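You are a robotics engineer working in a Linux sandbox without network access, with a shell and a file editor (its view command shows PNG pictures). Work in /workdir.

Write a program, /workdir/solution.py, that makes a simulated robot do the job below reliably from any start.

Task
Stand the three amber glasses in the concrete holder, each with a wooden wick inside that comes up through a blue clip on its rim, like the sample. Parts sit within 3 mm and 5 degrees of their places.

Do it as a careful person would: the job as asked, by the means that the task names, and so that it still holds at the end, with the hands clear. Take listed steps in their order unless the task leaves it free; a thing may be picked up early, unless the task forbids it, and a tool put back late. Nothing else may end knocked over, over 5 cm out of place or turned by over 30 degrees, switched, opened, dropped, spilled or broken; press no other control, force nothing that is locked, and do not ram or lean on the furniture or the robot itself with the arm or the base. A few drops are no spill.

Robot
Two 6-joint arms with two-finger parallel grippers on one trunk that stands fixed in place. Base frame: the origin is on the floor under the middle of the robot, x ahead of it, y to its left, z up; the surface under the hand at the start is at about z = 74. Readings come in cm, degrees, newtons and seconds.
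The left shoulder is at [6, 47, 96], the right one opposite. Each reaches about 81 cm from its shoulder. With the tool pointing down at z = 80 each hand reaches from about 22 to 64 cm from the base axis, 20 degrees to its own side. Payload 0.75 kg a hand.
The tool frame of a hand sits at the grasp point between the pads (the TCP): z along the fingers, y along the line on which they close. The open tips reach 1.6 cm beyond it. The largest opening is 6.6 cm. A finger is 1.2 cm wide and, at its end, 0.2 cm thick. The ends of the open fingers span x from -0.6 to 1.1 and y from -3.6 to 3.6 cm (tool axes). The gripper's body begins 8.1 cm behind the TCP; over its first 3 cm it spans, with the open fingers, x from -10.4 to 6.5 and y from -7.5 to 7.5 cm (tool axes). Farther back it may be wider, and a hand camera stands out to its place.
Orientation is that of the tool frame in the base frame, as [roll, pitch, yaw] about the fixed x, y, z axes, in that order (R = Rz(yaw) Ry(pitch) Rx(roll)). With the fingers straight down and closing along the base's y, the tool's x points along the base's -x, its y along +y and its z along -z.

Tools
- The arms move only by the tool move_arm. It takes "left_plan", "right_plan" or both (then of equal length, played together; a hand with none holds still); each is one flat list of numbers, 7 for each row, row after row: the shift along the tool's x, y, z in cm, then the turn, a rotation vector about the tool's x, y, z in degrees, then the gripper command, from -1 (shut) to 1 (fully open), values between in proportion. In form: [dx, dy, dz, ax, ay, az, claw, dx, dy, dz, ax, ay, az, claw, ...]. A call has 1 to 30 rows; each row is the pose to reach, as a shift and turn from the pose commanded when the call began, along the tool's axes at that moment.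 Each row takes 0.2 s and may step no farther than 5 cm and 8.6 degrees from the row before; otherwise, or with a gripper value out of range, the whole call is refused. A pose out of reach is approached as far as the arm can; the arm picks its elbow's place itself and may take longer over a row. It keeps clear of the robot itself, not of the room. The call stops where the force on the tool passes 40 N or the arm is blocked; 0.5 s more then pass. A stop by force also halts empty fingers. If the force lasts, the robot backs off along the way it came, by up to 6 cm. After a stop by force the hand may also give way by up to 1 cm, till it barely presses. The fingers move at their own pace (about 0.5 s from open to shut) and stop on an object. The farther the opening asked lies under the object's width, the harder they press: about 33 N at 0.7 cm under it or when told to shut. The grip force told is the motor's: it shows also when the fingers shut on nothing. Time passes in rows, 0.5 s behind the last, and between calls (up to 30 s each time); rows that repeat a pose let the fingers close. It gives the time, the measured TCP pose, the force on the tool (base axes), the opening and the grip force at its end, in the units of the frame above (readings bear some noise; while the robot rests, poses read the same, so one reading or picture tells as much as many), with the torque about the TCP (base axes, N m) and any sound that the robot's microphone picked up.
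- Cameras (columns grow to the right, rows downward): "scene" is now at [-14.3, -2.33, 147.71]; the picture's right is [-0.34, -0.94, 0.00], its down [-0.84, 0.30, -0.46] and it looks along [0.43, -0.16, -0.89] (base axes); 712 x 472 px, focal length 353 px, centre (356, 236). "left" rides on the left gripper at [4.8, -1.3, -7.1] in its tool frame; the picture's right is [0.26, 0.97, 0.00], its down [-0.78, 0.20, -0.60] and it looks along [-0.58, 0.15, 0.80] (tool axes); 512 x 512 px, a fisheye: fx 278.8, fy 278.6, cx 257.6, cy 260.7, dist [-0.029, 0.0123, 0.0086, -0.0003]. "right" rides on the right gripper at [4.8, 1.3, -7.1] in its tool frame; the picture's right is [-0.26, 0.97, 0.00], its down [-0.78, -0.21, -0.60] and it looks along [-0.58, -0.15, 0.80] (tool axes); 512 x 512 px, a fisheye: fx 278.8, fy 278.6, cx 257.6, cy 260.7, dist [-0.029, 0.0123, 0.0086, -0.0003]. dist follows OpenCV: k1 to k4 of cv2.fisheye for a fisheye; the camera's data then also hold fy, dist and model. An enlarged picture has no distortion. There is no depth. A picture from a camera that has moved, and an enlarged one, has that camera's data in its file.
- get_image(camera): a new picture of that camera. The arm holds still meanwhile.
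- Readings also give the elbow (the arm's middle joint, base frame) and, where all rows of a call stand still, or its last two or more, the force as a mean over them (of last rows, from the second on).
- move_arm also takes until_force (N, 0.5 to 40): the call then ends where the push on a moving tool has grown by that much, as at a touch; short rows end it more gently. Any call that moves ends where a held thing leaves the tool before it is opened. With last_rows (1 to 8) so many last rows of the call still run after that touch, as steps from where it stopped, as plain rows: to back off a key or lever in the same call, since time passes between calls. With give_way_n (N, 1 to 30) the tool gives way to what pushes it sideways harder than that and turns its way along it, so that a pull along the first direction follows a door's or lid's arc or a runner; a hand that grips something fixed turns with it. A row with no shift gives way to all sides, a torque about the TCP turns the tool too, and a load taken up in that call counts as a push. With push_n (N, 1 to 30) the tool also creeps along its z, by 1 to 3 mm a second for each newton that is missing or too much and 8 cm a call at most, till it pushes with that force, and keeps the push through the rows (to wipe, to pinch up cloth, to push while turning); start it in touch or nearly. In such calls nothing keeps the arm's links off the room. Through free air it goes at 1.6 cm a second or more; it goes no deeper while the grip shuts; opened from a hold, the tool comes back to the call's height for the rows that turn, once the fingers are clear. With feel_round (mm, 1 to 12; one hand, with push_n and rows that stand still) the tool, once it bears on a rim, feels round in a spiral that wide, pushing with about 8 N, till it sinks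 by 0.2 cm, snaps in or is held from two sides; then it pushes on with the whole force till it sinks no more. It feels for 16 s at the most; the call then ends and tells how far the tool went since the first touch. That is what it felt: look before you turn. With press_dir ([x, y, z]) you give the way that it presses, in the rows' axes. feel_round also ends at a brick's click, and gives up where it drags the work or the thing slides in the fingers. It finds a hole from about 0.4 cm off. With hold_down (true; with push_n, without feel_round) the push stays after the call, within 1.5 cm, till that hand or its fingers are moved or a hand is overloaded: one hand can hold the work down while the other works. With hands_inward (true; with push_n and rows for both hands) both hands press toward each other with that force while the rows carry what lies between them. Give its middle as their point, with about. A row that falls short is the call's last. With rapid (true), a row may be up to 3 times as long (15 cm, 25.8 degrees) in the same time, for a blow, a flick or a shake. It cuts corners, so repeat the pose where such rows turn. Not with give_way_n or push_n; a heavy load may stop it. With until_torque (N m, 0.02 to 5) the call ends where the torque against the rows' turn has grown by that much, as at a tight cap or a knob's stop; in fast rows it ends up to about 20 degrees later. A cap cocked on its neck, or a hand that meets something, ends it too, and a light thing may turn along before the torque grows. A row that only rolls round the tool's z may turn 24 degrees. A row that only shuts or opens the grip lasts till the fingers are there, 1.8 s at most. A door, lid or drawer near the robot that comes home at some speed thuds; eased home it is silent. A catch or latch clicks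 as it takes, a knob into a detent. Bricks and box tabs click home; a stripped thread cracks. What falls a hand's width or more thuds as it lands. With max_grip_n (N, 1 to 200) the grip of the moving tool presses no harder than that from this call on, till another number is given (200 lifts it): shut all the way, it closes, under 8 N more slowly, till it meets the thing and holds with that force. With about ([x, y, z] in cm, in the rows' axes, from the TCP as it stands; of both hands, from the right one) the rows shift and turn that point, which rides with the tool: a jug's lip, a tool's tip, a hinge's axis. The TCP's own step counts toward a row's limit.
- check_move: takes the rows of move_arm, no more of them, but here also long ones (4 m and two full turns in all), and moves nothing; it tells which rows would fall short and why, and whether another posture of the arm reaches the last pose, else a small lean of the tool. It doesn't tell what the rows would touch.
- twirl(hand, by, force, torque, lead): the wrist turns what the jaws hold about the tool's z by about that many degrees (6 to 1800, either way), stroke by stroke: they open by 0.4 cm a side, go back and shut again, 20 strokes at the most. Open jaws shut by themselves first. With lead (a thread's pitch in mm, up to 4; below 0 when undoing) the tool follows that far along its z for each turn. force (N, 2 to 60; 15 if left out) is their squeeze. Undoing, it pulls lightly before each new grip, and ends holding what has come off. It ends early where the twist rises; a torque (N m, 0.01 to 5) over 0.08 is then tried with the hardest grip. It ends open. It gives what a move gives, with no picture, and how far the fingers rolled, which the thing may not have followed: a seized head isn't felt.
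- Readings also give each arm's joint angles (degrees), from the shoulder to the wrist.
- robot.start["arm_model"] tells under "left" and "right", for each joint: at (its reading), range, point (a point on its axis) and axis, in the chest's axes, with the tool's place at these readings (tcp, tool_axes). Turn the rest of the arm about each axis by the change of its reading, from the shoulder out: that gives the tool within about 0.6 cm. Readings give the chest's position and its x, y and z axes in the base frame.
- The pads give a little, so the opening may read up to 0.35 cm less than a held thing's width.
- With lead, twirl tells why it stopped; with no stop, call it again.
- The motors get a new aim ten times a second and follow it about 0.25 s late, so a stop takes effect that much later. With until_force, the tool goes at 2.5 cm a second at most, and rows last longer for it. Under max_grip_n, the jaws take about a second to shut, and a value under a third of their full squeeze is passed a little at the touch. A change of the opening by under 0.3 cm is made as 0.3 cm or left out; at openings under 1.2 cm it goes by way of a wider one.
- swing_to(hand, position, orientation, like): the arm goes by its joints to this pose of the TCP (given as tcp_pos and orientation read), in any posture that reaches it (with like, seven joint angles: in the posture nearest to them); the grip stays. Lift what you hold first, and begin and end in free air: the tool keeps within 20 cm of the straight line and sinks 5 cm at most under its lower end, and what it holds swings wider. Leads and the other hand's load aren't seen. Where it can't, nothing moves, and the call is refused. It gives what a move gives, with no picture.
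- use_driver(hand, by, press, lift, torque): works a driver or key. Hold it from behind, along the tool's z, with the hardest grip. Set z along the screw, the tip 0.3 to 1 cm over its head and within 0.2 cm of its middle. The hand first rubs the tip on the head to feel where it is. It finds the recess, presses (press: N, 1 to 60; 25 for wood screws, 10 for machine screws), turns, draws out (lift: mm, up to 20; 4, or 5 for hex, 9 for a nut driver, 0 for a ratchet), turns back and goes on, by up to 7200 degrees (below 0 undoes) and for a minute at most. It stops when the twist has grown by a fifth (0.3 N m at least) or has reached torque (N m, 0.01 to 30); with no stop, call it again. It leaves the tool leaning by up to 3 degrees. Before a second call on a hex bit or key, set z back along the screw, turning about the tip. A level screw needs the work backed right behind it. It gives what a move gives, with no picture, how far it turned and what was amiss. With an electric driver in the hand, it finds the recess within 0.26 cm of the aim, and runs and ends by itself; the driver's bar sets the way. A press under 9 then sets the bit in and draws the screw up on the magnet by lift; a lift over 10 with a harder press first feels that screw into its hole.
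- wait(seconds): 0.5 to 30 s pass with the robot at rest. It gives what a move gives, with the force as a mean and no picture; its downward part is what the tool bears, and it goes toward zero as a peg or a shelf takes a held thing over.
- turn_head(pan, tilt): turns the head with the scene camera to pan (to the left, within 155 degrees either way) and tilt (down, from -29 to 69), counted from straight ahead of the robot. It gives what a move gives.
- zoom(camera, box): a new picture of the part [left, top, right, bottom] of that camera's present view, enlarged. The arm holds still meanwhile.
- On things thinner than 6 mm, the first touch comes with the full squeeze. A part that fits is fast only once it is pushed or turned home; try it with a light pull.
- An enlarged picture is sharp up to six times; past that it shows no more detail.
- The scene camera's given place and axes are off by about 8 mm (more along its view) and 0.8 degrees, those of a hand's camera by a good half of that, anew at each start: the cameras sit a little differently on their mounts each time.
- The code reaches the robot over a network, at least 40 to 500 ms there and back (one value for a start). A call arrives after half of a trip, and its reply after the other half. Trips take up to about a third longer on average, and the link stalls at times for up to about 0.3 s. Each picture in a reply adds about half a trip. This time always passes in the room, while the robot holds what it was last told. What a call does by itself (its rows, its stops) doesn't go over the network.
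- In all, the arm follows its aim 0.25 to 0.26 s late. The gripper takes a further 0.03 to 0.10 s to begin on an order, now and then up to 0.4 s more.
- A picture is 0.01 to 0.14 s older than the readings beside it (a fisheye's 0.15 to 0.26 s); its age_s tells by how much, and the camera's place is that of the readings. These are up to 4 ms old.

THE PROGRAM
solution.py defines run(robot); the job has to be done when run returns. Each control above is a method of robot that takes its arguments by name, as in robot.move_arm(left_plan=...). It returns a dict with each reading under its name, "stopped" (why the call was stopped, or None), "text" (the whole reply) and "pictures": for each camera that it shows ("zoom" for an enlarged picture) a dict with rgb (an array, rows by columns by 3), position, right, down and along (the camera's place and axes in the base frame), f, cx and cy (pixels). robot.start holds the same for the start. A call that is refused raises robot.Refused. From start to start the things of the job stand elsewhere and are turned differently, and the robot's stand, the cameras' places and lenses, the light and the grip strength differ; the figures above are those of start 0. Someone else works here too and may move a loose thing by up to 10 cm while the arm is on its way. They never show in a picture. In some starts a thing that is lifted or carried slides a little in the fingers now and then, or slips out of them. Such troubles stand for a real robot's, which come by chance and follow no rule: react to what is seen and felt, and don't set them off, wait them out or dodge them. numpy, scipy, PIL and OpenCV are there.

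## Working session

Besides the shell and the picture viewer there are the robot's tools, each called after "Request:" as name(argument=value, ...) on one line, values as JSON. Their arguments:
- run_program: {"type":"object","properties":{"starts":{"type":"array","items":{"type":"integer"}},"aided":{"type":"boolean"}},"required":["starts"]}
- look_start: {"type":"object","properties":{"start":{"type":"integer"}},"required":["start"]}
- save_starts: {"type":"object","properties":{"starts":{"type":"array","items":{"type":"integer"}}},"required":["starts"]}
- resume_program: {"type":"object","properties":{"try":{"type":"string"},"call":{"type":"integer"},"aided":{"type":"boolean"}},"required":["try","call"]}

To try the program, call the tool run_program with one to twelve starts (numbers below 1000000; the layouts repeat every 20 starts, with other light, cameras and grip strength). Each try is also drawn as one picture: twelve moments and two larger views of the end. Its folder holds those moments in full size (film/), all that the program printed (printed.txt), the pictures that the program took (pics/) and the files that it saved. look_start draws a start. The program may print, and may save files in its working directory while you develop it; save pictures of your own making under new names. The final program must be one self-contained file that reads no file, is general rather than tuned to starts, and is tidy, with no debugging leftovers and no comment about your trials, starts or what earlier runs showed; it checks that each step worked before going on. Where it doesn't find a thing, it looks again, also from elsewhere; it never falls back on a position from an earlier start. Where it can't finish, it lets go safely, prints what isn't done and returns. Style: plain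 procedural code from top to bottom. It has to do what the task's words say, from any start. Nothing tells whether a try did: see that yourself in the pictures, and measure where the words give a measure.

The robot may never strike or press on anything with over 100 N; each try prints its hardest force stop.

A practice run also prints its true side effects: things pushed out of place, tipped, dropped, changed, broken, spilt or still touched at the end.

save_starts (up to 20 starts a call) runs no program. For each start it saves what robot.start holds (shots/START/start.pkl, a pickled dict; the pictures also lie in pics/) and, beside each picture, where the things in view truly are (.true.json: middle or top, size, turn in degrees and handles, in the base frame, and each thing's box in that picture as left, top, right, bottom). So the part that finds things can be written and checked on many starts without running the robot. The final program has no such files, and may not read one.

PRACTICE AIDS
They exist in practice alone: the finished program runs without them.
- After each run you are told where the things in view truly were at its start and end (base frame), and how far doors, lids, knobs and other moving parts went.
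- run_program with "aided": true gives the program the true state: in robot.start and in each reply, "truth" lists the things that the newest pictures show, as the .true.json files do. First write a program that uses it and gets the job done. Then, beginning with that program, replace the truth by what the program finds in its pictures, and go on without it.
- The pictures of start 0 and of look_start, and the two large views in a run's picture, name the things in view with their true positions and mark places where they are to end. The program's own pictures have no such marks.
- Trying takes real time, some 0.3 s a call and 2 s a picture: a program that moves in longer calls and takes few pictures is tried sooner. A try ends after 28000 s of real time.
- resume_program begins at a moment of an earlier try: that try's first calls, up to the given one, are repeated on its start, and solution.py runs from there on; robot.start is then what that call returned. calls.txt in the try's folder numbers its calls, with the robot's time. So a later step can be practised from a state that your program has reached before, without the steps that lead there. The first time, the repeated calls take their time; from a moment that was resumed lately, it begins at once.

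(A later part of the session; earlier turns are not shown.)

View /workdir/view/scenes0.png

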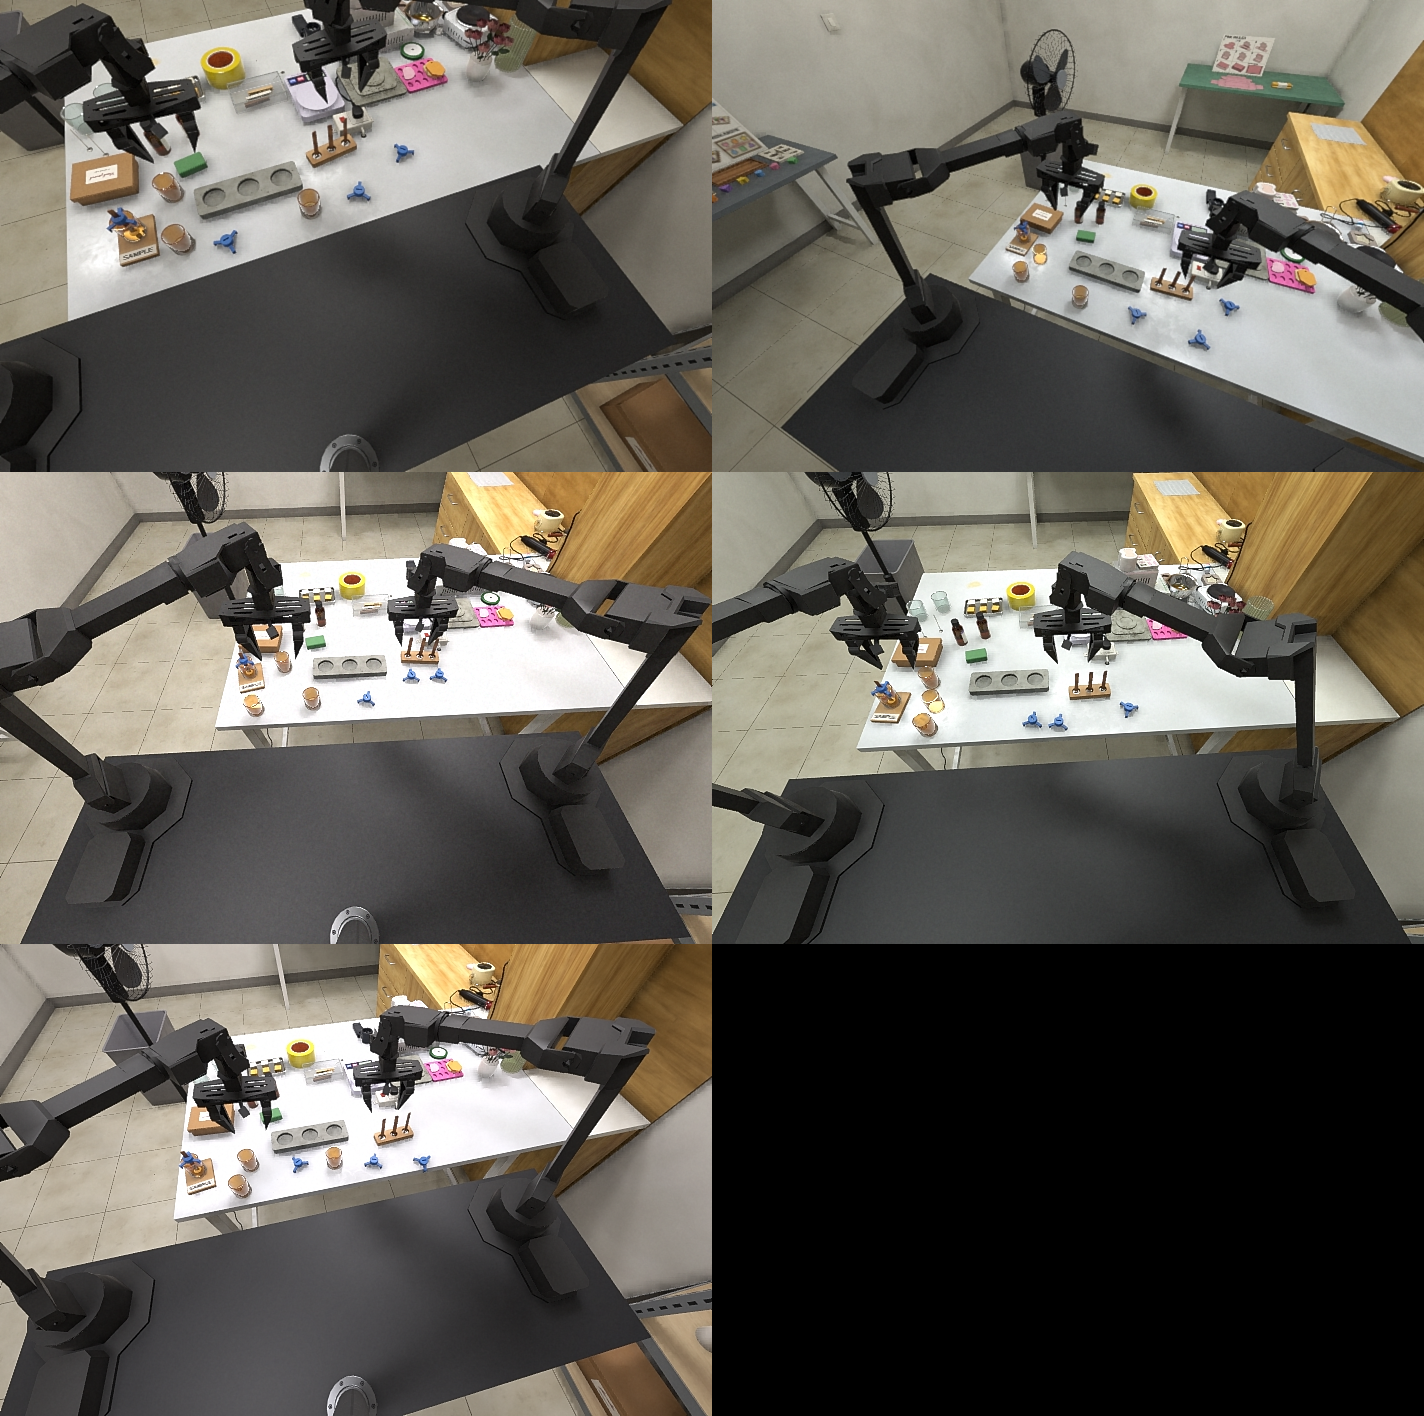

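Request:
look_start(start=4)

```text
time: 0.0
left_tcp_pos: [33.83, 10.29, 101.09]
left_orientation: [179.0, -0.8, 179.8]
left_ft_force: [-0.4, 0.2, 0.1]
left_moment: [0.05, 0.0, 0.01]
left_finger_gap: 6.6
left_grip_force: 0.1
left_joint angles: [52.8, 21.5, 0.0, 69.8, 0.1, 90.0, 52.6]
left_elbow: [16.0, 33.81, 121.7]
right_tcp_pos: [36.0, -21.2, 98.09]
right_orientation: [-179.2, -0.9, -179.8]
right_ft_force: [0.4, 0.2, -0.8]
right_moment: [0.02, -0.01, -0.01]
right_finger_gap: 6.6
right_grip_force: 0.1
right_joint angles: [40.8, 9.3, 0.0, 93.4, -0.1, 78.6, 40.5]
right_elbow: [14.1, -40.0, 124.61]
chest position: [0.01, 0.01, 96.0]
chest axes: [[1.0, 0.0, 0.0], [0.0, 1.0, 0.0], [0.0, 0.0, 1.0]]
head pan, tilt: [-13.8, 57.8]
pictures: runs/002_start4/pics/000_scene.png, runs/002_start4/pics/000_right.png, runs/002_start4/pics/000_left.png
```

View /workdir/runs/002_start4/pics/000_right.png

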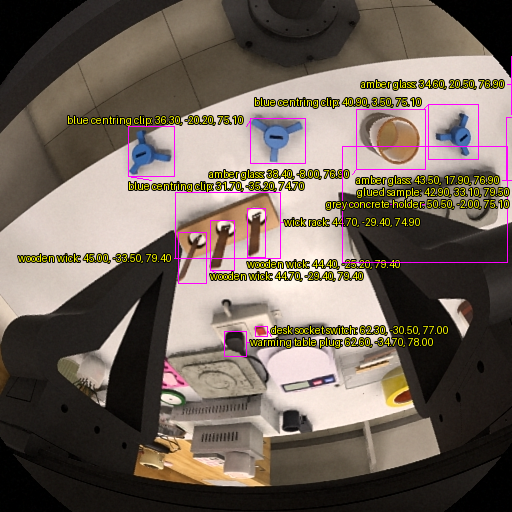

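```bash
cd /workdir && ls -R runs | head -20; python3 -c "
import json
for k in range(20):
  for c in ['scene','left','right']:
    for t in json.load(open(f'shots/{k}/pics/000_{c}.true.json'))['things']:
        if t.get('tilt',0)!=0 or (t['name']=='blue centring clip' and t['centre'][2]!=75.1): print(k,c,t)
names=set()
for k in range(20):
  for c in ['scene','left','right']:
    for t in json.load(open(f'shots/{k}/pics/000_{c}.true.json'))['things']: names.add(t['name'])
print(names)
"
```

```text
runs:
002_start4

runs/002_start4:
pics

runs/002_start4/pics:
000_left.json
000_left.png
000_right.json
000_right.png
000_scene.json
000_scene.png
4 scene {'name': 'blue centring clip', 'centre': [31.7, -35.2, 74.7], 'size': [5.8, 5.0, 2.2], 'yaw': 87.0, 'tilt': 13, 'foot_top_z': [73.1, 76.3], 'box': [413, 211, 431, 228]}
4 left {'name': 'blue centring clip', 'centre': [31.7, -35.2, 74.7], 'size': [5.8, 5.0, 2.2], 'yaw': 87.0, 'tilt': 13, 'foot_top_z': [73.1, 76.3], 'box': [-41, 75, -7, 127]}
4 right {'name': 'blue centring clip', 'centre': [31.7, -35.2, 74.7], 'size': [5.8, 5.0, 2.2], 'yaw': 87.0, 'tilt': 13, 'foot_top_z': [73.1, 76.3], 'box': [128, 126, 174, 176]}
{'grey concrete holder', 'green felt pad', 'desk socket switch', 'wick rack', 'brown gift box', 'black bottle cap', 'lavender oil bottle', 'wooden wick', 'gift box lid', 'blue centring clip', 'glued sample', 'amber glass', 'warming table plug'}
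```

```bash
cd /workdir && cat > explore_lib.py <<'EOF'
import numpy as np, pickle, time
from scipy.spatial.transform import Rotation as Rot
import cv2
def rpy(o): return Rot.from_euler('xyz', o, degrees=True).as_matrix()
def down(yaw, tilt=0.0):
    return Rot.from_euler('z', yaw, degrees=True).as_matrix() @ np.diag([-1.,1,-1]) @ Rot.from_euler('y', tilt, degrees=True).as_matrix()
class S: pass
def init(robot):
    S.r=robot; S.last=robot.start; S.log=[]
    S.cmd={h:(np.array(robot.start[h+'_tcp_pos'],float), rpy(robot.start[h+'_orientation'])) for h in ('left','right')}
    S.claw={'left':1.0,'right':1.0}
def rows(h,p,R,claw,step=3.0,ang=7.0,hold=0):
    p0,R0=S.cmd[h]
    d=R0.T@(np.array(p,float)-p0); w=Rot.from_matrix(R0.T@R).as_rotvec(degrees=True)
    n=int(max(1,np.ceil(np.linalg.norm(d)/step),np.ceil(np.linalg.norm(w)/ang)))
    out=[]
    for i in list(range(1,n+1))+[n]*hold:
        out+=list(d*i/n)+list(w*i/n)+[claw]
    return [float(v) for v in out]
def move(h,p,R=None,claw=None,step=3.0,ang=7.0,hold=0,**kw):
    if R is None: R=S.cmd[h][1]
    if claw is None: claw=S.claw[h]
    r=S.r.move_arm(**{h+'_plan':rows(h,p,R,claw,step,ang,hold)},**kw)
    S.cmd[h]=(np.array(p,float),R); S.claw[h]=claw; S.last=r
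    Rm=rpy(r[h+'_orientation'])
    print(h,'t',r['time'],'cmd',np.round(p,2),'err',np.round(np.array(r[h+'_tcp_pos'])-p,2),'rot',np.round(Rot.from_matrix(Rm@R.T).as_rotvec(degrees=True),1),'F',r[h+'_ft_force'],'gap',r[h+'_finger_gap'],r[h+'_grip_force'],r['stopped'],list(r['pictures']))
    return r
def project(pic,P):
    P=np.atleast_2d(np.array(P,float))-pic['position']
    c=np.stack([P@pic['right'],P@pic['down'],P@pic['along']],1)
    if pic.get('model')=='fisheye':
        rr=np.hypot(c[:,0],c[:,1])+1e-12; th=np.arctan2(rr,c[:,2]); k=pic['dist']
        td=th*(1+k[0]*th**2+k[1]*th**4+k[2]*th**6+k[3]*th**8)
        return np.stack([pic['cx']+pic['f']*td*c[:,0]/rr,pic['cy']+pic['fy']*td*c[:,1]/rr],1)
    return np.stack([pic['cx']+pic['f']*c[:,0]/c[:,2],pic['cy']+pic['f']*c[:,1]/c[:,2]],1)
def keep(tag,r):
    S.log.append((tag,r))
def dump(): pickle.dump(S.log,open('log.pkl','wb'))
def zoom_at(cam,pic,P,half):
    u,v=project(pic,P)[0]
    H,W=pic['rgb'].shape[:2]
    u=min(max(u,half),W-half); v=min(max(v,half),H-half)
    return S.r.zoom(camera=cam,box=[int(u-half),int(v-half),int(u+half),int(v+half)])
EOF
cat > ex1.py <<'EOF'
def run(robot):
    init(robot)
    T=robot.start['truth']
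    print(type(T)); print(T)
    sc=robot.start['pictures']['scene']
    r=zoom_at('scene',sc,[36.3,29.7,80],40); keep('scene_sample',r); print(r['text']); print({k:v for k,v in r['pictures']['zoom'].items() if k!='rgb'}, r['pictures']['zoom']['rgb'].shape)
    r=zoom_at('scene',sc,[45,-19.7,79],40); keep('scene_rack',r)
    r=zoom_at('scene',sc,[31,-21.9,75],30); keep('scene_clip',r)
    r=move('left',[36.3,29.7,92],down(0),hold=2); keep('l1',r); print(r['text'])
    r=robot.get_image(camera='left'); keep('l1i',r); print(r['text'])
    r=zoom_at('left',r['pictures']['left'],[36.3,29.7,80],90); keep('l1z',r);print({k:v for k,v in r['pictures']['zoom'].items() if k!='rgb'}, r['pictures']['zoom']['rgb'].shape)
    r=move('left',[27.8,10.7,88],down(0),hold=2); keep('l2',r)
    r=move('left',[27.8,10.7,81],down(0),hold=2); keep('l2',r)
    r=robot.get_image(camera='left'); keep('l2i',r)
    r=zoom_at('left',r['pictures']['left'],[27.8,10.7,75],80); keep('l2z',r)
    r=move('left',[33,15,95],down(0),hold=2); keep('l3',r)
    r=move('right',[42,-19.7,90],down(0),hold=2); keep('r1',r)
    r=robot.get_image(camera='right'); keep('r1i',r)
    r=zoom_at('right',r['pictures']['right'],[45,-19.7,79],90); keep('r1z',r)
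    r=move('right',[36,-19.7,86],down(0,-35),hold=2); keep('r2',r)
    r=robot.get_image(camera='right'); keep('r2i',r)
    r=zoom_at('right',r['pictures']['right'],[45,-19.7,79],110); keep('r2z',r)
    dump()
EOF
cat explore_lib.py ex1.py > solution.py
```

```text
(no output)
```

Request:
run_program(starts=[0], aided=true)

```text
start 0: the program ran to its end; ended at 14 s after 17 calls; force stops 0; side effects: none; picture: runs/003_start0/film.png
truly, at the start (base frame, cm): amber glass middle [46.1, 20.5, 76.9], turned 135.0 degrees; wooden wick middle [44.3, -15.5, 79.4], turned -73.0 degrees; blue centring clip middle [31.0, -21.9, 75.1], turned -115.0 degrees; amber glass middle [30.1, -9.2, 76.9], turned 11.0 degrees; wooden wick middle [45.0, -19.7, 79.4], turned -93.0 degrees; blue centring clip middle [27.8, 10.7, 75.1], turned 104.0 degrees; amber glass middle [31.4, 20.3, 76.9], turned 149.0 degrees; wooden wick middle [45.6, -23.8, 79.4], turned -66.0 degrees; blue centring clip middle [37.7, -36.3, 75.1], turned 42.0 degrees; wick rack middle [45.0, -19.7, 74.9], turned -81.0 degrees; grey concrete holder middle [40.5, 3.0, 75.1], turned -90.0 degrees; desk socket switch middle [52.3, -25.5, 77.0], turned to 12.0 degrees (shut -12.0, open 12.0); warming table plug middle [52.6, -29.7, 78.0], turned 90.0 degrees; glued sample middle [36.3, 29.7, 79.5], turned -90.0 degrees; green felt pad middle [53.0, 15.0, 75.1]; black bottle cap middle [61.0, 21.0, 83.2], turned 74.0 degrees
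truly, at the end (base frame, cm): amber glass middle [46.1, 20.5, 76.9], turned 135.0 degrees; wooden wick middle [44.3, -15.5, 79.4], turned -73.0 degrees; blue centring clip middle [31.0, -21.9, 75.1], turned -115.0 degrees; amber glass middle [30.1, -9.2, 76.9], turned 11.0 degrees; wooden wick middle [45.0, -19.7, 79.4], turned -93.0 degrees; blue centring clip middle [27.8, 10.7, 75.1], turned 104.0 degrees; amber glass middle [31.4, 20.3, 76.9], turned 149.0 degrees; wooden wick middle [45.6, -23.8, 79.4], turned -66.0 degrees; blue centring clip middle [37.7, -36.3, 75.1], turned 42.0 degrees; wick rack middle [45.0, -19.7, 74.9], turned -81.0 degrees; desk socket switch middle [52.3, -25.5, 77.0], turned to 12.0 degrees (shut -12.0, open 12.0); warming table plug middle [52.6, -29.7, 78.0], turned 90.0 degrees; glued sample middle [36.3, 29.7, 79.5], turned -90.0 degrees; grey concrete holder middle [40.5, 3.0, 75.1], turned -90.0 degrees; green felt pad middle [53.0, 15.0, 75.1]; black bottle cap middle [61.0, 21.0, 83.2], turned 74.0 degrees
truly, parts that move: desk socket switch turns from -12 (shut) to 12 (open) degrees: 12 at the start, 12 to 12 on the way, 12 at the end
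: [36.3, 29.7, 79.5], 'size': [8.0, 11.0, 11.1], 'yaw': -90.0, 'tilt': 0, 'foot_top_z': [74.0, 85.1]}, {'name': 'green felt pad', 'centre': [53.0, 15.0, 75.1], 'corners': [[50.3, 17.9, 75.0], [51.5, 11.3, 75.3], [55.7, 12.1, 75.3], [54.5, 18.7, 75.3]], 'top_z': 76.2}, {'name': 'black bottle cap', 'centre': [61.0, 21.0, 83.2], 'size': [2.5, 2.5, 1.5], 'yaw': 74.0, 'tilt': 0, 'foot_top_z': [82.4, 83.9]}]
5.90 times; it has an f, cx and cy of its own
{'position': array([-14.3 ,  -2.33, 147.71]), 'right': array([-0.3423, -0.9396,  0.    ]), 'down': array([-0.8355,  0.3044, -0.4575]), 'along': array([ 0.4298, -0.1566, -0.8892]), 'f': 2081.6, 'cx': 1642.2, 'cy': 283.2, 'age_s': 0.054} (472, 712, 3)
left t 2.9 cmd [36.3 29.7 92. ] err [ 0.05 -0.18 -0.17] rot [-0.   0.5  0.2] F [6.3, -4.7, -0.6] gap 6.6 0.0 None []
time: 2.9
left_tcp_pos: [36.35, 29.52, 91.83]
left_orientation: [-180.0, -0.5, -179.8]
left_ft_force: [6.3, -4.7, -0.6]
left_mean force: [7.03, -4.7, -0.63]
left_moment: [0.11, 0.09, 0.09]
left_finger_gap: 6.6
left_grip_force: 0.0
left_joint angles: [29.8, 4.8, 0.0, 112.2, 0.3, 63.5, 29.8]
left_elbow: [13.3, 42.8, 125.39]
right_tcp_pos: [36.21, -20.68, 101.08]
right_orientation: [-179.1, -1.1, -179.8]
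right_ft_force: [-2.4, -2.3, -1.0]
right_mean force: [-2.57, -2.36, -1.43]
right_moment: [0.03, -0.13, -0.01]
right_finger_gap: 6.6
right_grip_force: 0.2
right_joint angles: [41.0, 9.4, 0.0, 87.4, 0.1, 84.6, 40.8]
right_elbow: [14.11, -39.89, 124.6]
left joints allow a turn about the tool's z of: [200.0, -140.0]
chest position: [0.01, -0.01, 96.0]
chest axes: [[1.0, 0.0, 0.0], [0.0, 1.0, 0.0], [0.0, 0.0, 1.0]]
head pan, tilt: [-20.0, 62.8]
taken
{'position': array([31.62, 28.28, 99.04]), 'right': array([-0.2589,  0.9659,  0.0029]), 'down': array([0.7794, 0.2073, 0.5913]), 'along': array([ 0.5705,  0.1553, -0.8065]), 'f': 602.2, 'cx': 251.5, 'cy': 548.0, 'age_s': 0.164} (512, 512, 3)
left t 5.8 cmd [27.8 10.7 88. ] err [0.03 0.16 0.16] rot [-0.  -0.1 -0.2] F [-4.0, 8.3, 0.4] gap 6.6 0.1 None []
left t 7.3 cmd [27.8 10.7 81. ] err [ 0.27 -0.31  0.63] rot [-0.6 -0.5 -0.2] F [0.7, -1.2, 3.3] gap 6.6 0.0 None []
left t 9.9 cmd [33 15 95] err [-0.14 -0.01 -0.66] rot [ 0.8  0.6 -0.1] F [-0.4, -0.7, -5.1] gap 6.6 0.1 None []
right t 11.9 cmd [ 42.  -19.7  90. ] err [-0.23  0.16  0.28] rot [ 0.2 -0.1 -0.2] F [-4.2, -2.7, 1.4] gap 6.6 0.1 None []
right t 14.2 cmd [ 36.  -19.7  86. ] err [ 0.29  0.   -0.21] rot [-0.5 -0.  -0. ] F [5.3, 7.3, -3.3] gap 6.6 0.1 None []
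```

```bash
cd /workdir && ls -R runs/003_start0 | head -60; cat runs/003_start0/calls.txt; grep -v "^\[{" runs/003_start0/printed.txt | head -40 | cut -c1-300; python3 -c "
import pickle
from PIL import Image
L=pickle.load(open('runs/003_start0/log.pkl','rb'))
ims=[(t,p['rgb']) for t,r in L for p in r['pictures'].values()]
print([t for t,_ in ims]); print(L[0][1].keys()); print(L[3][1].keys()); print(L[4][1].keys())
im=Image.new('RGB',(712*2,472*2))
for i in range(3): im.paste(Image.fromarray(ims[i][1]),((i%2)*712,(i//2)*472))
im.save('view/a.png')
im=Image.new('RGB',(512*4,1024))
for i,(t,a) in enumerate(ims[3:]): im.paste(Image.fromarray(a),((i//2)*512,(i%2)*512))
im.save('view/b.png')
"
```

```text
runs/003_start0:
calls.txt
film
film.png
log.pkl
pics
printed.txt
solution.py

runs/003_start0/film:
00_0s.png
01_0s.png
02_6s.png
03_6s.png
04_6s.png
05_6s.png
06_12s.png
07_12s.png
08_12s.png
09_12s.png
10_14s.png
11_14s.png

runs/003_start0/pics:
000_left.json
000_left.png
000_right.json
000_right.png
000_scene.json
000_scene.png
001_zoom.json
001_zoom.png
002_zoom.json
002_zoom.png
003_zoom.json
003_zoom.png
005_left.json
005_left.png
006_zoom.json
006_zoom.png
010_left.json
010_left.png
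011_zoom.json
011_zoom.png
015_right.json
015_right.png
016_zoom.json
016_zoom.png
018_right.json
018_right.png
019_zoom.json
019_zoom.png
1 0.1 s zoom
2 0.3 s zoom
3 0.4 s zoom
4 2.9 s move_arm
5 3.0 s get_image
6 3.1 s zoom
7 5.8 s move_arm
8 7.3 s move_arm
9 7.5 s get_image
10 7.6 s zoom
11 9.9 s move_arm
12 11.9 s move_arm
13 12.0 s get_image
14 12.1 s zoom
15 14.2 s move_arm
16 14.3 s get_image
17 14.4 s zoom
<class 'list'>
5.90 times; it has an f, cx and cy of its own
{'position': array([-14.3 ,  -2.33, 147.71]), 'right': array([-0.3423, -0.9396,  0.    ]), 'down': array([-0.8355,  0.3044, -0.4575]), 'along': array([ 0.4298, -0.1566, -0.8892]), 'f': 2081.6, 'cx': 1642.2, 'cy': 283.2, 'age_s': 0.054} (472, 712, 3)
left t 2.9 cmd [36.3 29.7 92. ] err [ 0.05 -0.18 -0.17] rot [-0.   0.5  0.2] F [6.3, -4.7, -0.6] gap 6.6 0.0 None []
time: 2.9
left_tcp_pos: [36.35, 29.52, 91.83]
left_orientation: [-180.0, -0.5, -179.8]
left_ft_force: [6.3, -4.7, -0.6]
left_mean force: [7.03, -4.7, -0.63]
left_moment: [0.11, 0.09, 0.09]
left_finger_gap: 6.6
left_grip_force: 0.0
left_joint angles: [29.8, 4.8, 0.0, 112.2, 0.3, 63.5, 29.8]
left_elbow: [13.3, 42.8, 125.39]
right_tcp_pos: [36.21, -20.68, 101.08]
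right_orientation: [-179.1, -1.1, -179.8]
right_ft_force: [-2.4, -2.3, -1.0]
right_mean force: [-2.57, -2.36, -1.43]
right_moment: [0.03, -0.13, -0.01]
right_finger_gap: 6.6
right_grip_force: 0.2
right_joint angles: [41.0, 9.4, 0.0, 87.4, 0.1, 84.6, 40.8]
right_elbow: [14.11, -39.89, 124.6]
left joints allow a turn about the tool's z of: [200.0, -140.0]
chest position: [0.01, -0.01, 96.0]
chest axes: [[1.0, 0.0, 0.0], [0.0, 1.0, 0.0], [0.0, 0.0, 1.0]]
head pan, tilt: [-20.0, 62.8]
taken
{'position': array([31.62, 28.28, 99.04]), 'right': array([-0.2589,  0.9659,  0.0029]), 'down': array([0.7794, 0.2073, 0.5913]), 'along': array([ 0.5705,  0.1553, -0.8065]), 'f': 602.2, 'cx': 251.5, 'cy': 548.0, 'age_s': 0.164} (512, 512, 3)
left t 5.8 cmd [27.8 10.7 88. ] err [0.03 0.16 0.16] rot [-0.  -0.1 -0.2] F [-4.0, 8.3, 0.4] gap 6.6 0.1 None []
left t 7.3 cmd [27.8 10.7 81. ] err [ 0.27 -0.31  0.63] rot [-0.6 -0.5 -0.2] F [0.7, -1.2, 3.3] gap 6.6 0.0 None []
left t 9.9 cmd [33 15 95] err [-0.14 -0.01 -0.66] rot [ 0.8  0.6 -0.1] F [-0.4, -0.7, -5.1] gap 6.6 0.1 None []
right t 11.9 cmd [ 42.  -19.7  90. ] err [-0.23  0.16  0.28] rot [ 0.2 -0.1 -0.2] F [-4.2, -2.7, 1.4] gap 6.6 0.1 None []
right t 14.2 cmd [ 36.  -19.7  86. ] err [ 0.29  0.   -0.21] rot [-0.5 -0.  -0. ] F [5.3, 7.3, -3.3] gap 6.6 0.1 None []
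['scene_sample', 'scene_rack', 'scene_clip', 'l1i', 'l1z', 'l2i', 'l2z', 'r1i', 'r1z', 'r2i', 'r2z']
dict_keys(['stopped', 'text', '5.90 times; it has an f, cx and cy of its own', 'truth', 'pictures'])
dict_keys(['stopped', 'text', 'time', 'left_tcp_pos', 'left_orientation', 'left_ft_force', 'left_mean force', 'left_moment', 'left_finger_gap', 'left_grip_force', 'left_joint angles', 'left_elbow', 'right_tcp_pos', 'right_orientation', 'right_ft_force', 'right_mean force', 'right_moment', 'right_finger_gap', 'right_grip_force', 'right_joint angles', 'right_elbow', "left joints allow a turn about the tool's z of", 'chest position', 'chest axes', 'head pan, tilt', 'truth', 'pictures'])
dict_keys(['stopped', 'text', 'taken', 'truth', 'pictures'])
```

View /workdir/view/a.png

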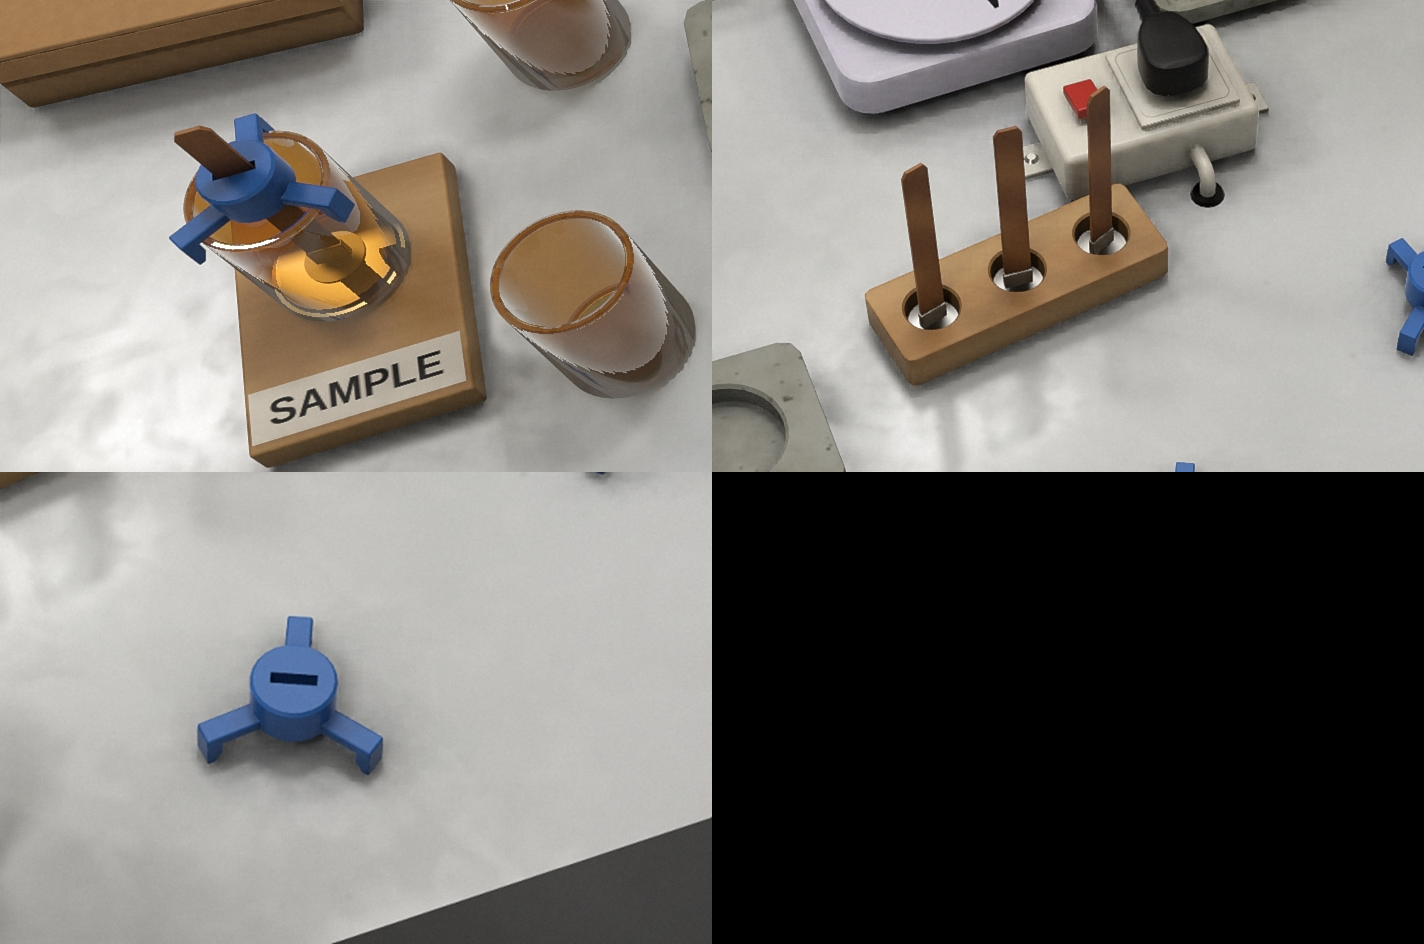

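View /workdir/view/b.png

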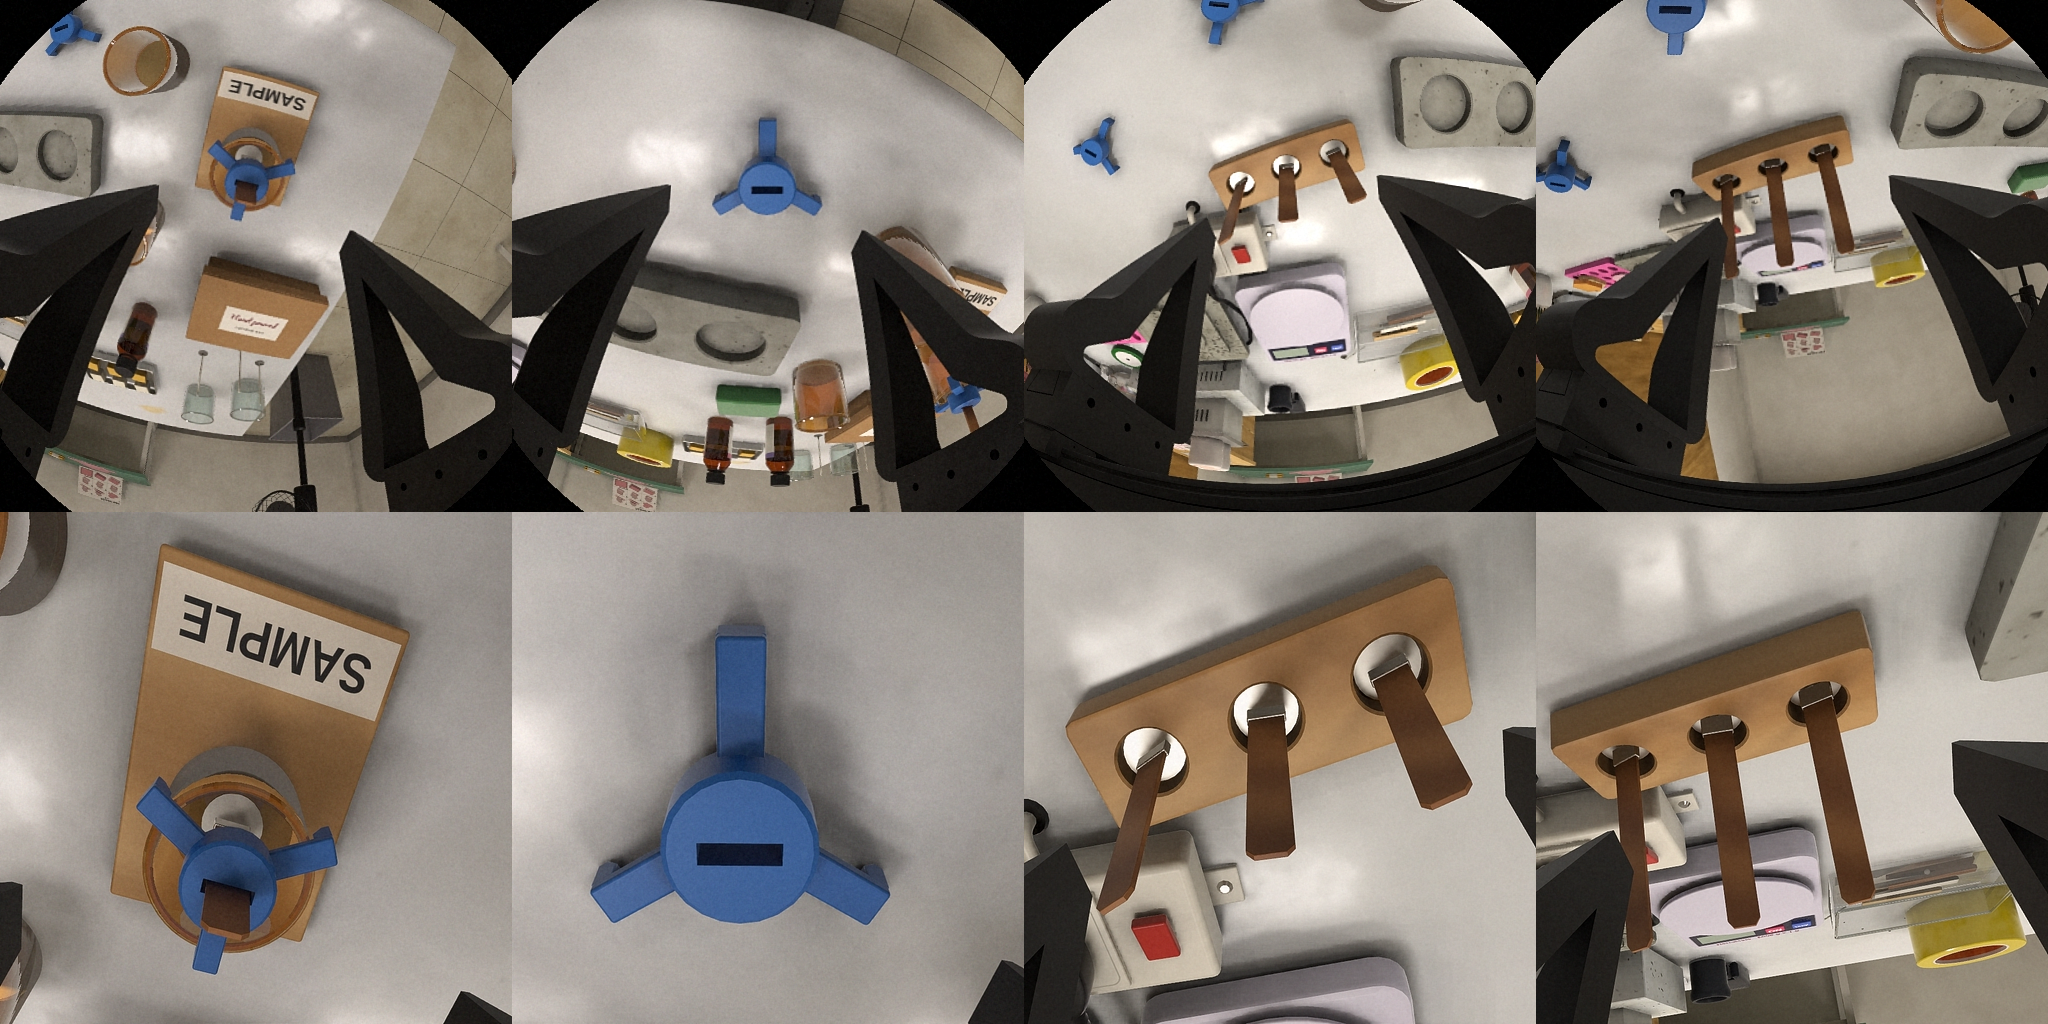

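View /workdir/runs/003_start0/film.png

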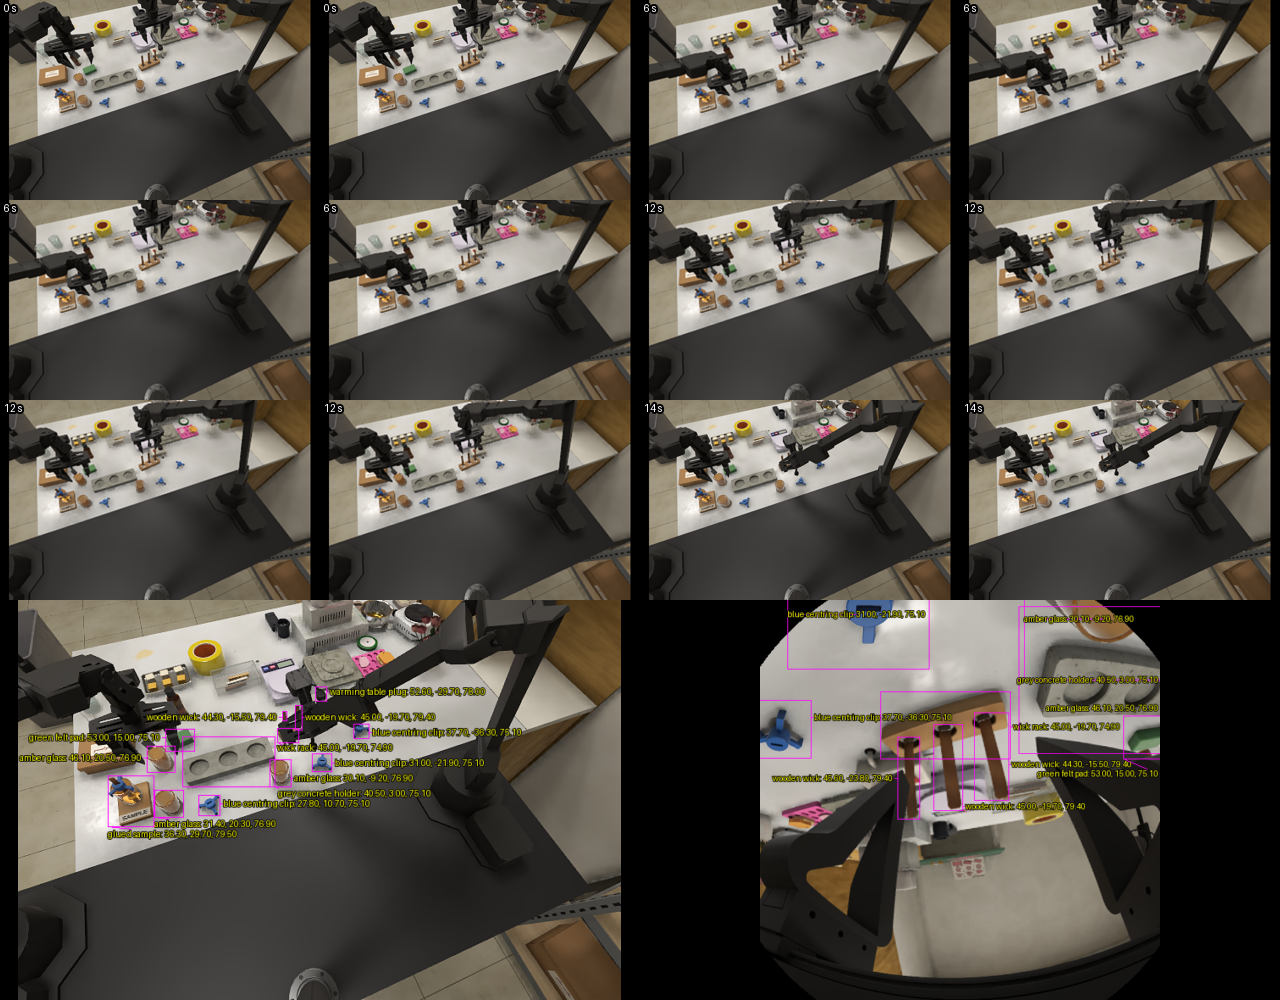

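```bash
cd /workdir && cat > kin_fit.py <<'EOF'
import pickle, numpy as np
from scipy.spatial.transform import Rotation as Rot
np.set_printoptions(precision=3,suppress=True,linewidth=160)
for h in ('left','right'):
    acc=[]
    for k in range(20):
        s=pickle.load(open(f'shots/{k}/start.pkl','rb')); m=s['arm_model'][h]
        P=np.array(m['point']);A=np.array(m['axis']);q=np.array(m['at']);t=np.array(m['tcp']);T=np.array(m['tool_axes']).T
        for j in range(6,-1,-1):
            if j==2: continue
            R=Rot.from_rotvec(-A[j]/np.linalg.norm(A[j])*q[j],degrees=True).as_matrix()
            for i in range(j+1,7):
                P[i]=P[j]+R@(P[i]-P[j]);A[i]=R@A[i]
            t=P[j]+R@(t-P[j]);T=R@T
        acc.append(np.r_[P.ravel(),A.ravel(),t,T.ravel()])
    acc=np.array(acc);m=acc.mean(0)
    print(h,acc.std(0).max());print(m[:21].reshape(7,3));print(m[21:42].reshape(7,3));print(m[42:45]);print(m[45:].reshape(3,3))
# camera mounts
for h in ('left','right'):
  for k in range(5):
    s=pickle.load(open(f'shots/{k}/start.pkl','rb'));p=s['pictures'][h]
    R=Rot.from_euler('xyz',s[h+'_orientation'],degrees=True).as_matrix()
    print(h,k,R.T@(p['position']-s[h+'_tcp_pos']),R.T@p['right'],R.T@p['along'],p['f'],p['fy'],p['cx'],p['cy'],p['dist'],s[h+'_finger_gap'], s['pictures']['scene']['f'], s['pictures']['scene']['position'])
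EOF
python3 kin_fit.py
```

```text
left 0.0074866189465912555
[[ 6.    47.    -4.802]
 [ 6.    47.    -0.   ]
 [ 6.    47.    -0.   ]
 [11.954 47.    30.001]
 [11.956 46.999 50.002]
 [11.955 47.    60.002]
 [11.954 47.    70.475]]
[[ 0.  0. -1.]
 [ 0.  1.  0.]
 [ 0.  0.  0.]
 [ 0.  1. -0.]
 [ 0. -0. -1.]
 [ 0.  1. -0.]
 [ 0. -0. -1.]]
[11.946 47.001 79.976]
[[ 1.     0.001 -0.001]
 [-0.001  1.     0.   ]
 [ 0.001 -0.     1.   ]]
right 0.00809564682907417
[[  6.    -47.     -4.807]
 [  6.    -47.     -0.   ]
 [  6.    -47.     -0.   ]
 [ 11.955 -47.     30.001]
 [ 11.956 -47.001  50.001]
 [ 11.956 -47.     60.   ]
 [ 11.954 -47.     70.474]]
[[ 0.  0.  1.]
 [-0.  1.  0.]
 [ 0.  0.  0.]
 [-0.  1.  0.]
 [ 0. -0.  1.]
 [-0.  1.  0.]
 [ 0. -0.  1.]]
[ 11.946 -47.001  79.974]
[[ 1.    -0.001 -0.001]
 [ 0.001  1.    -0.   ]
 [ 0.001  0.     1.   ]]
left 0 [ 4.778 -1.173 -7.176] [ 0.255  0.967 -0.001] [-0.577  0.153  0.802] 278.8 278.6 257.6 260.7 [-0.029  0.012  0.009 -0.   ] 6.6 352.8 [-14.3   -2.33 147.71]
left 1 [ 4.86  -1.239 -7.153] [ 0.257  0.966 -0.001] [-0.577  0.154  0.802] 278.8 278.6 257.6 260.7 [-0.029  0.012  0.009 -0.   ] 6.61 271.7 [-12.64   3.35 149.93]
left 2 [ 4.835 -1.332 -7.151] [ 0.255  0.967 -0.001] [-0.577  0.153  0.802] 278.8 278.6 257.6 260.7 [-0.029  0.012  0.009 -0.   ] 6.59 280.2 [-13.2   -0.34 148.37]
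left 3 [ 4.816 -1.235 -7.19 ] [ 0.255  0.967 -0.   ] [-0.578  0.153  0.802] 278.8 278.6 257.6 260.7 [-0.029  0.012  0.009 -0.   ] 6.61 294.3 [-12.94  -0.58 148.66]
left 4 [ 4.866 -1.231 -7.195] [0.256 0.967 0.   ] [-0.577  0.153  0.802] 278.8 278.6 257.6 260.7 [-0.029  0.012  0.009 -0.   ] 6.6 280.9 [-13.44  -1.78 148.34]
right 0 [ 4.799  1.248 -7.075] [-0.256  0.967 -0.001] [-0.578 -0.152  0.802] 278.8 278.6 257.6 260.7 [-0.029  0.012  0.009 -0.   ] 6.6 352.8 [-14.3   -2.33 147.71]
right 1 [ 4.809  1.27  -7.077] [-0.256  0.967 -0.   ] [-0.577 -0.153  0.802] 278.8 278.6 257.6 260.7 [-0.029  0.012  0.009 -0.   ] 6.61 271.7 [-12.64   3.35 149.93]
right 2 [ 4.817  1.275 -7.096] [-0.258  0.966 -0.001] [-0.576 -0.153  0.803] 278.8 278.6 257.6 260.7 [-0.029  0.012  0.009 -0.   ] 6.59 280.2 [-13.2   -0.34 148.37]
right 3 [ 4.799  1.26  -7.077] [-0.257  0.966 -0.001] [-0.577 -0.153  0.803] 278.8 278.6 257.6 260.7 [-0.029  0.012  0.009 -0.   ] 6.61 294.3 [-12.94  -0.58 148.66]
right 4 [ 4.797  1.267 -7.094] [-0.255  0.967  0.001] [-0.578 -0.153  0.802] 278.8 278.6 257.6 260.7 [-0.029  0.012  0.009 -0.   ] 6.6 280.9 [-13.44  -1.78 148.34]
```

```bash
cd /workdir && cat >> explore_lib.py <<'EOF'
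def Rz(a): a=np.radians(a); return np.array([[np.cos(a),-np.sin(a),0],[np.sin(a),np.cos(a),0],[0,0,1]])
def Ry(a): a=np.radians(a); return np.array([[np.cos(a),0,np.sin(a)],[0,1,0],[-np.sin(a),0,np.cos(a)]])
def fk(h,q):
    s=-1 if h=='left' else 1
    R=Rz(s*q[0])@Ry(q[1]); p=np.array([6,-47*s,96.])+R@[5.955,0,30]
    R=R@Ry(q[2]); p=p+R@[0,0,30]
    R=R@Rz(s*q[3])@Ry(q[4])@Rz(s*q[5])
    return p+R@[0,0,19.975],R
def joints(r,h):
    from scipy.optimize import least_squares
    q0=np.delete(np.array(r[h+'_joint angles'],float),2)
    p=np.array(r[h+'_tcp_pos']);R=rpy(r[h+'_orientation'])
    def f(q):
        a,B=fk(h,q)
        return np.r_[(a-p)/0.01,Rot.from_matrix(B@R.T).as_rotvec(degrees=True)/0.05,(q-q0)/0.05]
    return least_squares(f,q0).x
def ik(h,p,R,q0):
    from scipy.optimize import least_squares
    def f(q):
        a,B=fk(h,q)
        return np.r_[(a-p),Rot.from_matrix(B@R.T).as_rotvec()*20]
    return least_squares(f,q0).x
def qmove(h,p,R,claw=None,hold=0,**kw):
    if claw is None: claw=S.claw[h]
    r=S.r.move_arm(**{h+'_plan':rows(h,p,R,claw,kw.pop('step',3.0),7.0,hold)},**kw)
    S.cmd[h]=(np.array(p,float),R); S.claw[h]=claw; S.last=r
    return r
EOF
cat > ex2.py <<'EOF'
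def run(robot):
    init(robot); np.set_printoptions(precision=2,suppress=True,linewidth=160)
    h='left'
    r=move(h,[42,10,88],down(-40,-15),hold=2)
    q0=ik(h,*S.cmd[h],joints(r,h))
    out=[]
    seq=list(np.arange(0.2,2.01,0.2))+list(np.arange(1.8,-1.01,-0.2))+[0,1,1,1.5,1.6,1.7,1.8,1.9,2.0,1,1,0,0]
    for d in seq:
        q=q0+d*np.array([1,1,-1,1,1,1])
        p,R=fk(h,q)
        r=qmove(h,p,R)
        qm=joints(r,h)
        print(round(d,2),qm-q0,'err',qm-q,r[h+'_ft_force'])
        out.append((q,qm,r[h+'_ft_force'],r['time']))
    r=robot.wait(seconds=3); print('wait',joints(r,h)-q)
    r=robot.wait(seconds=10); print('wait',joints(r,h)-q)
    pickle.dump(out,open('steps.pkl','wb'))
EOF
cat explore_lib.py ex2.py > solution.py
```

```text
(no output)
```

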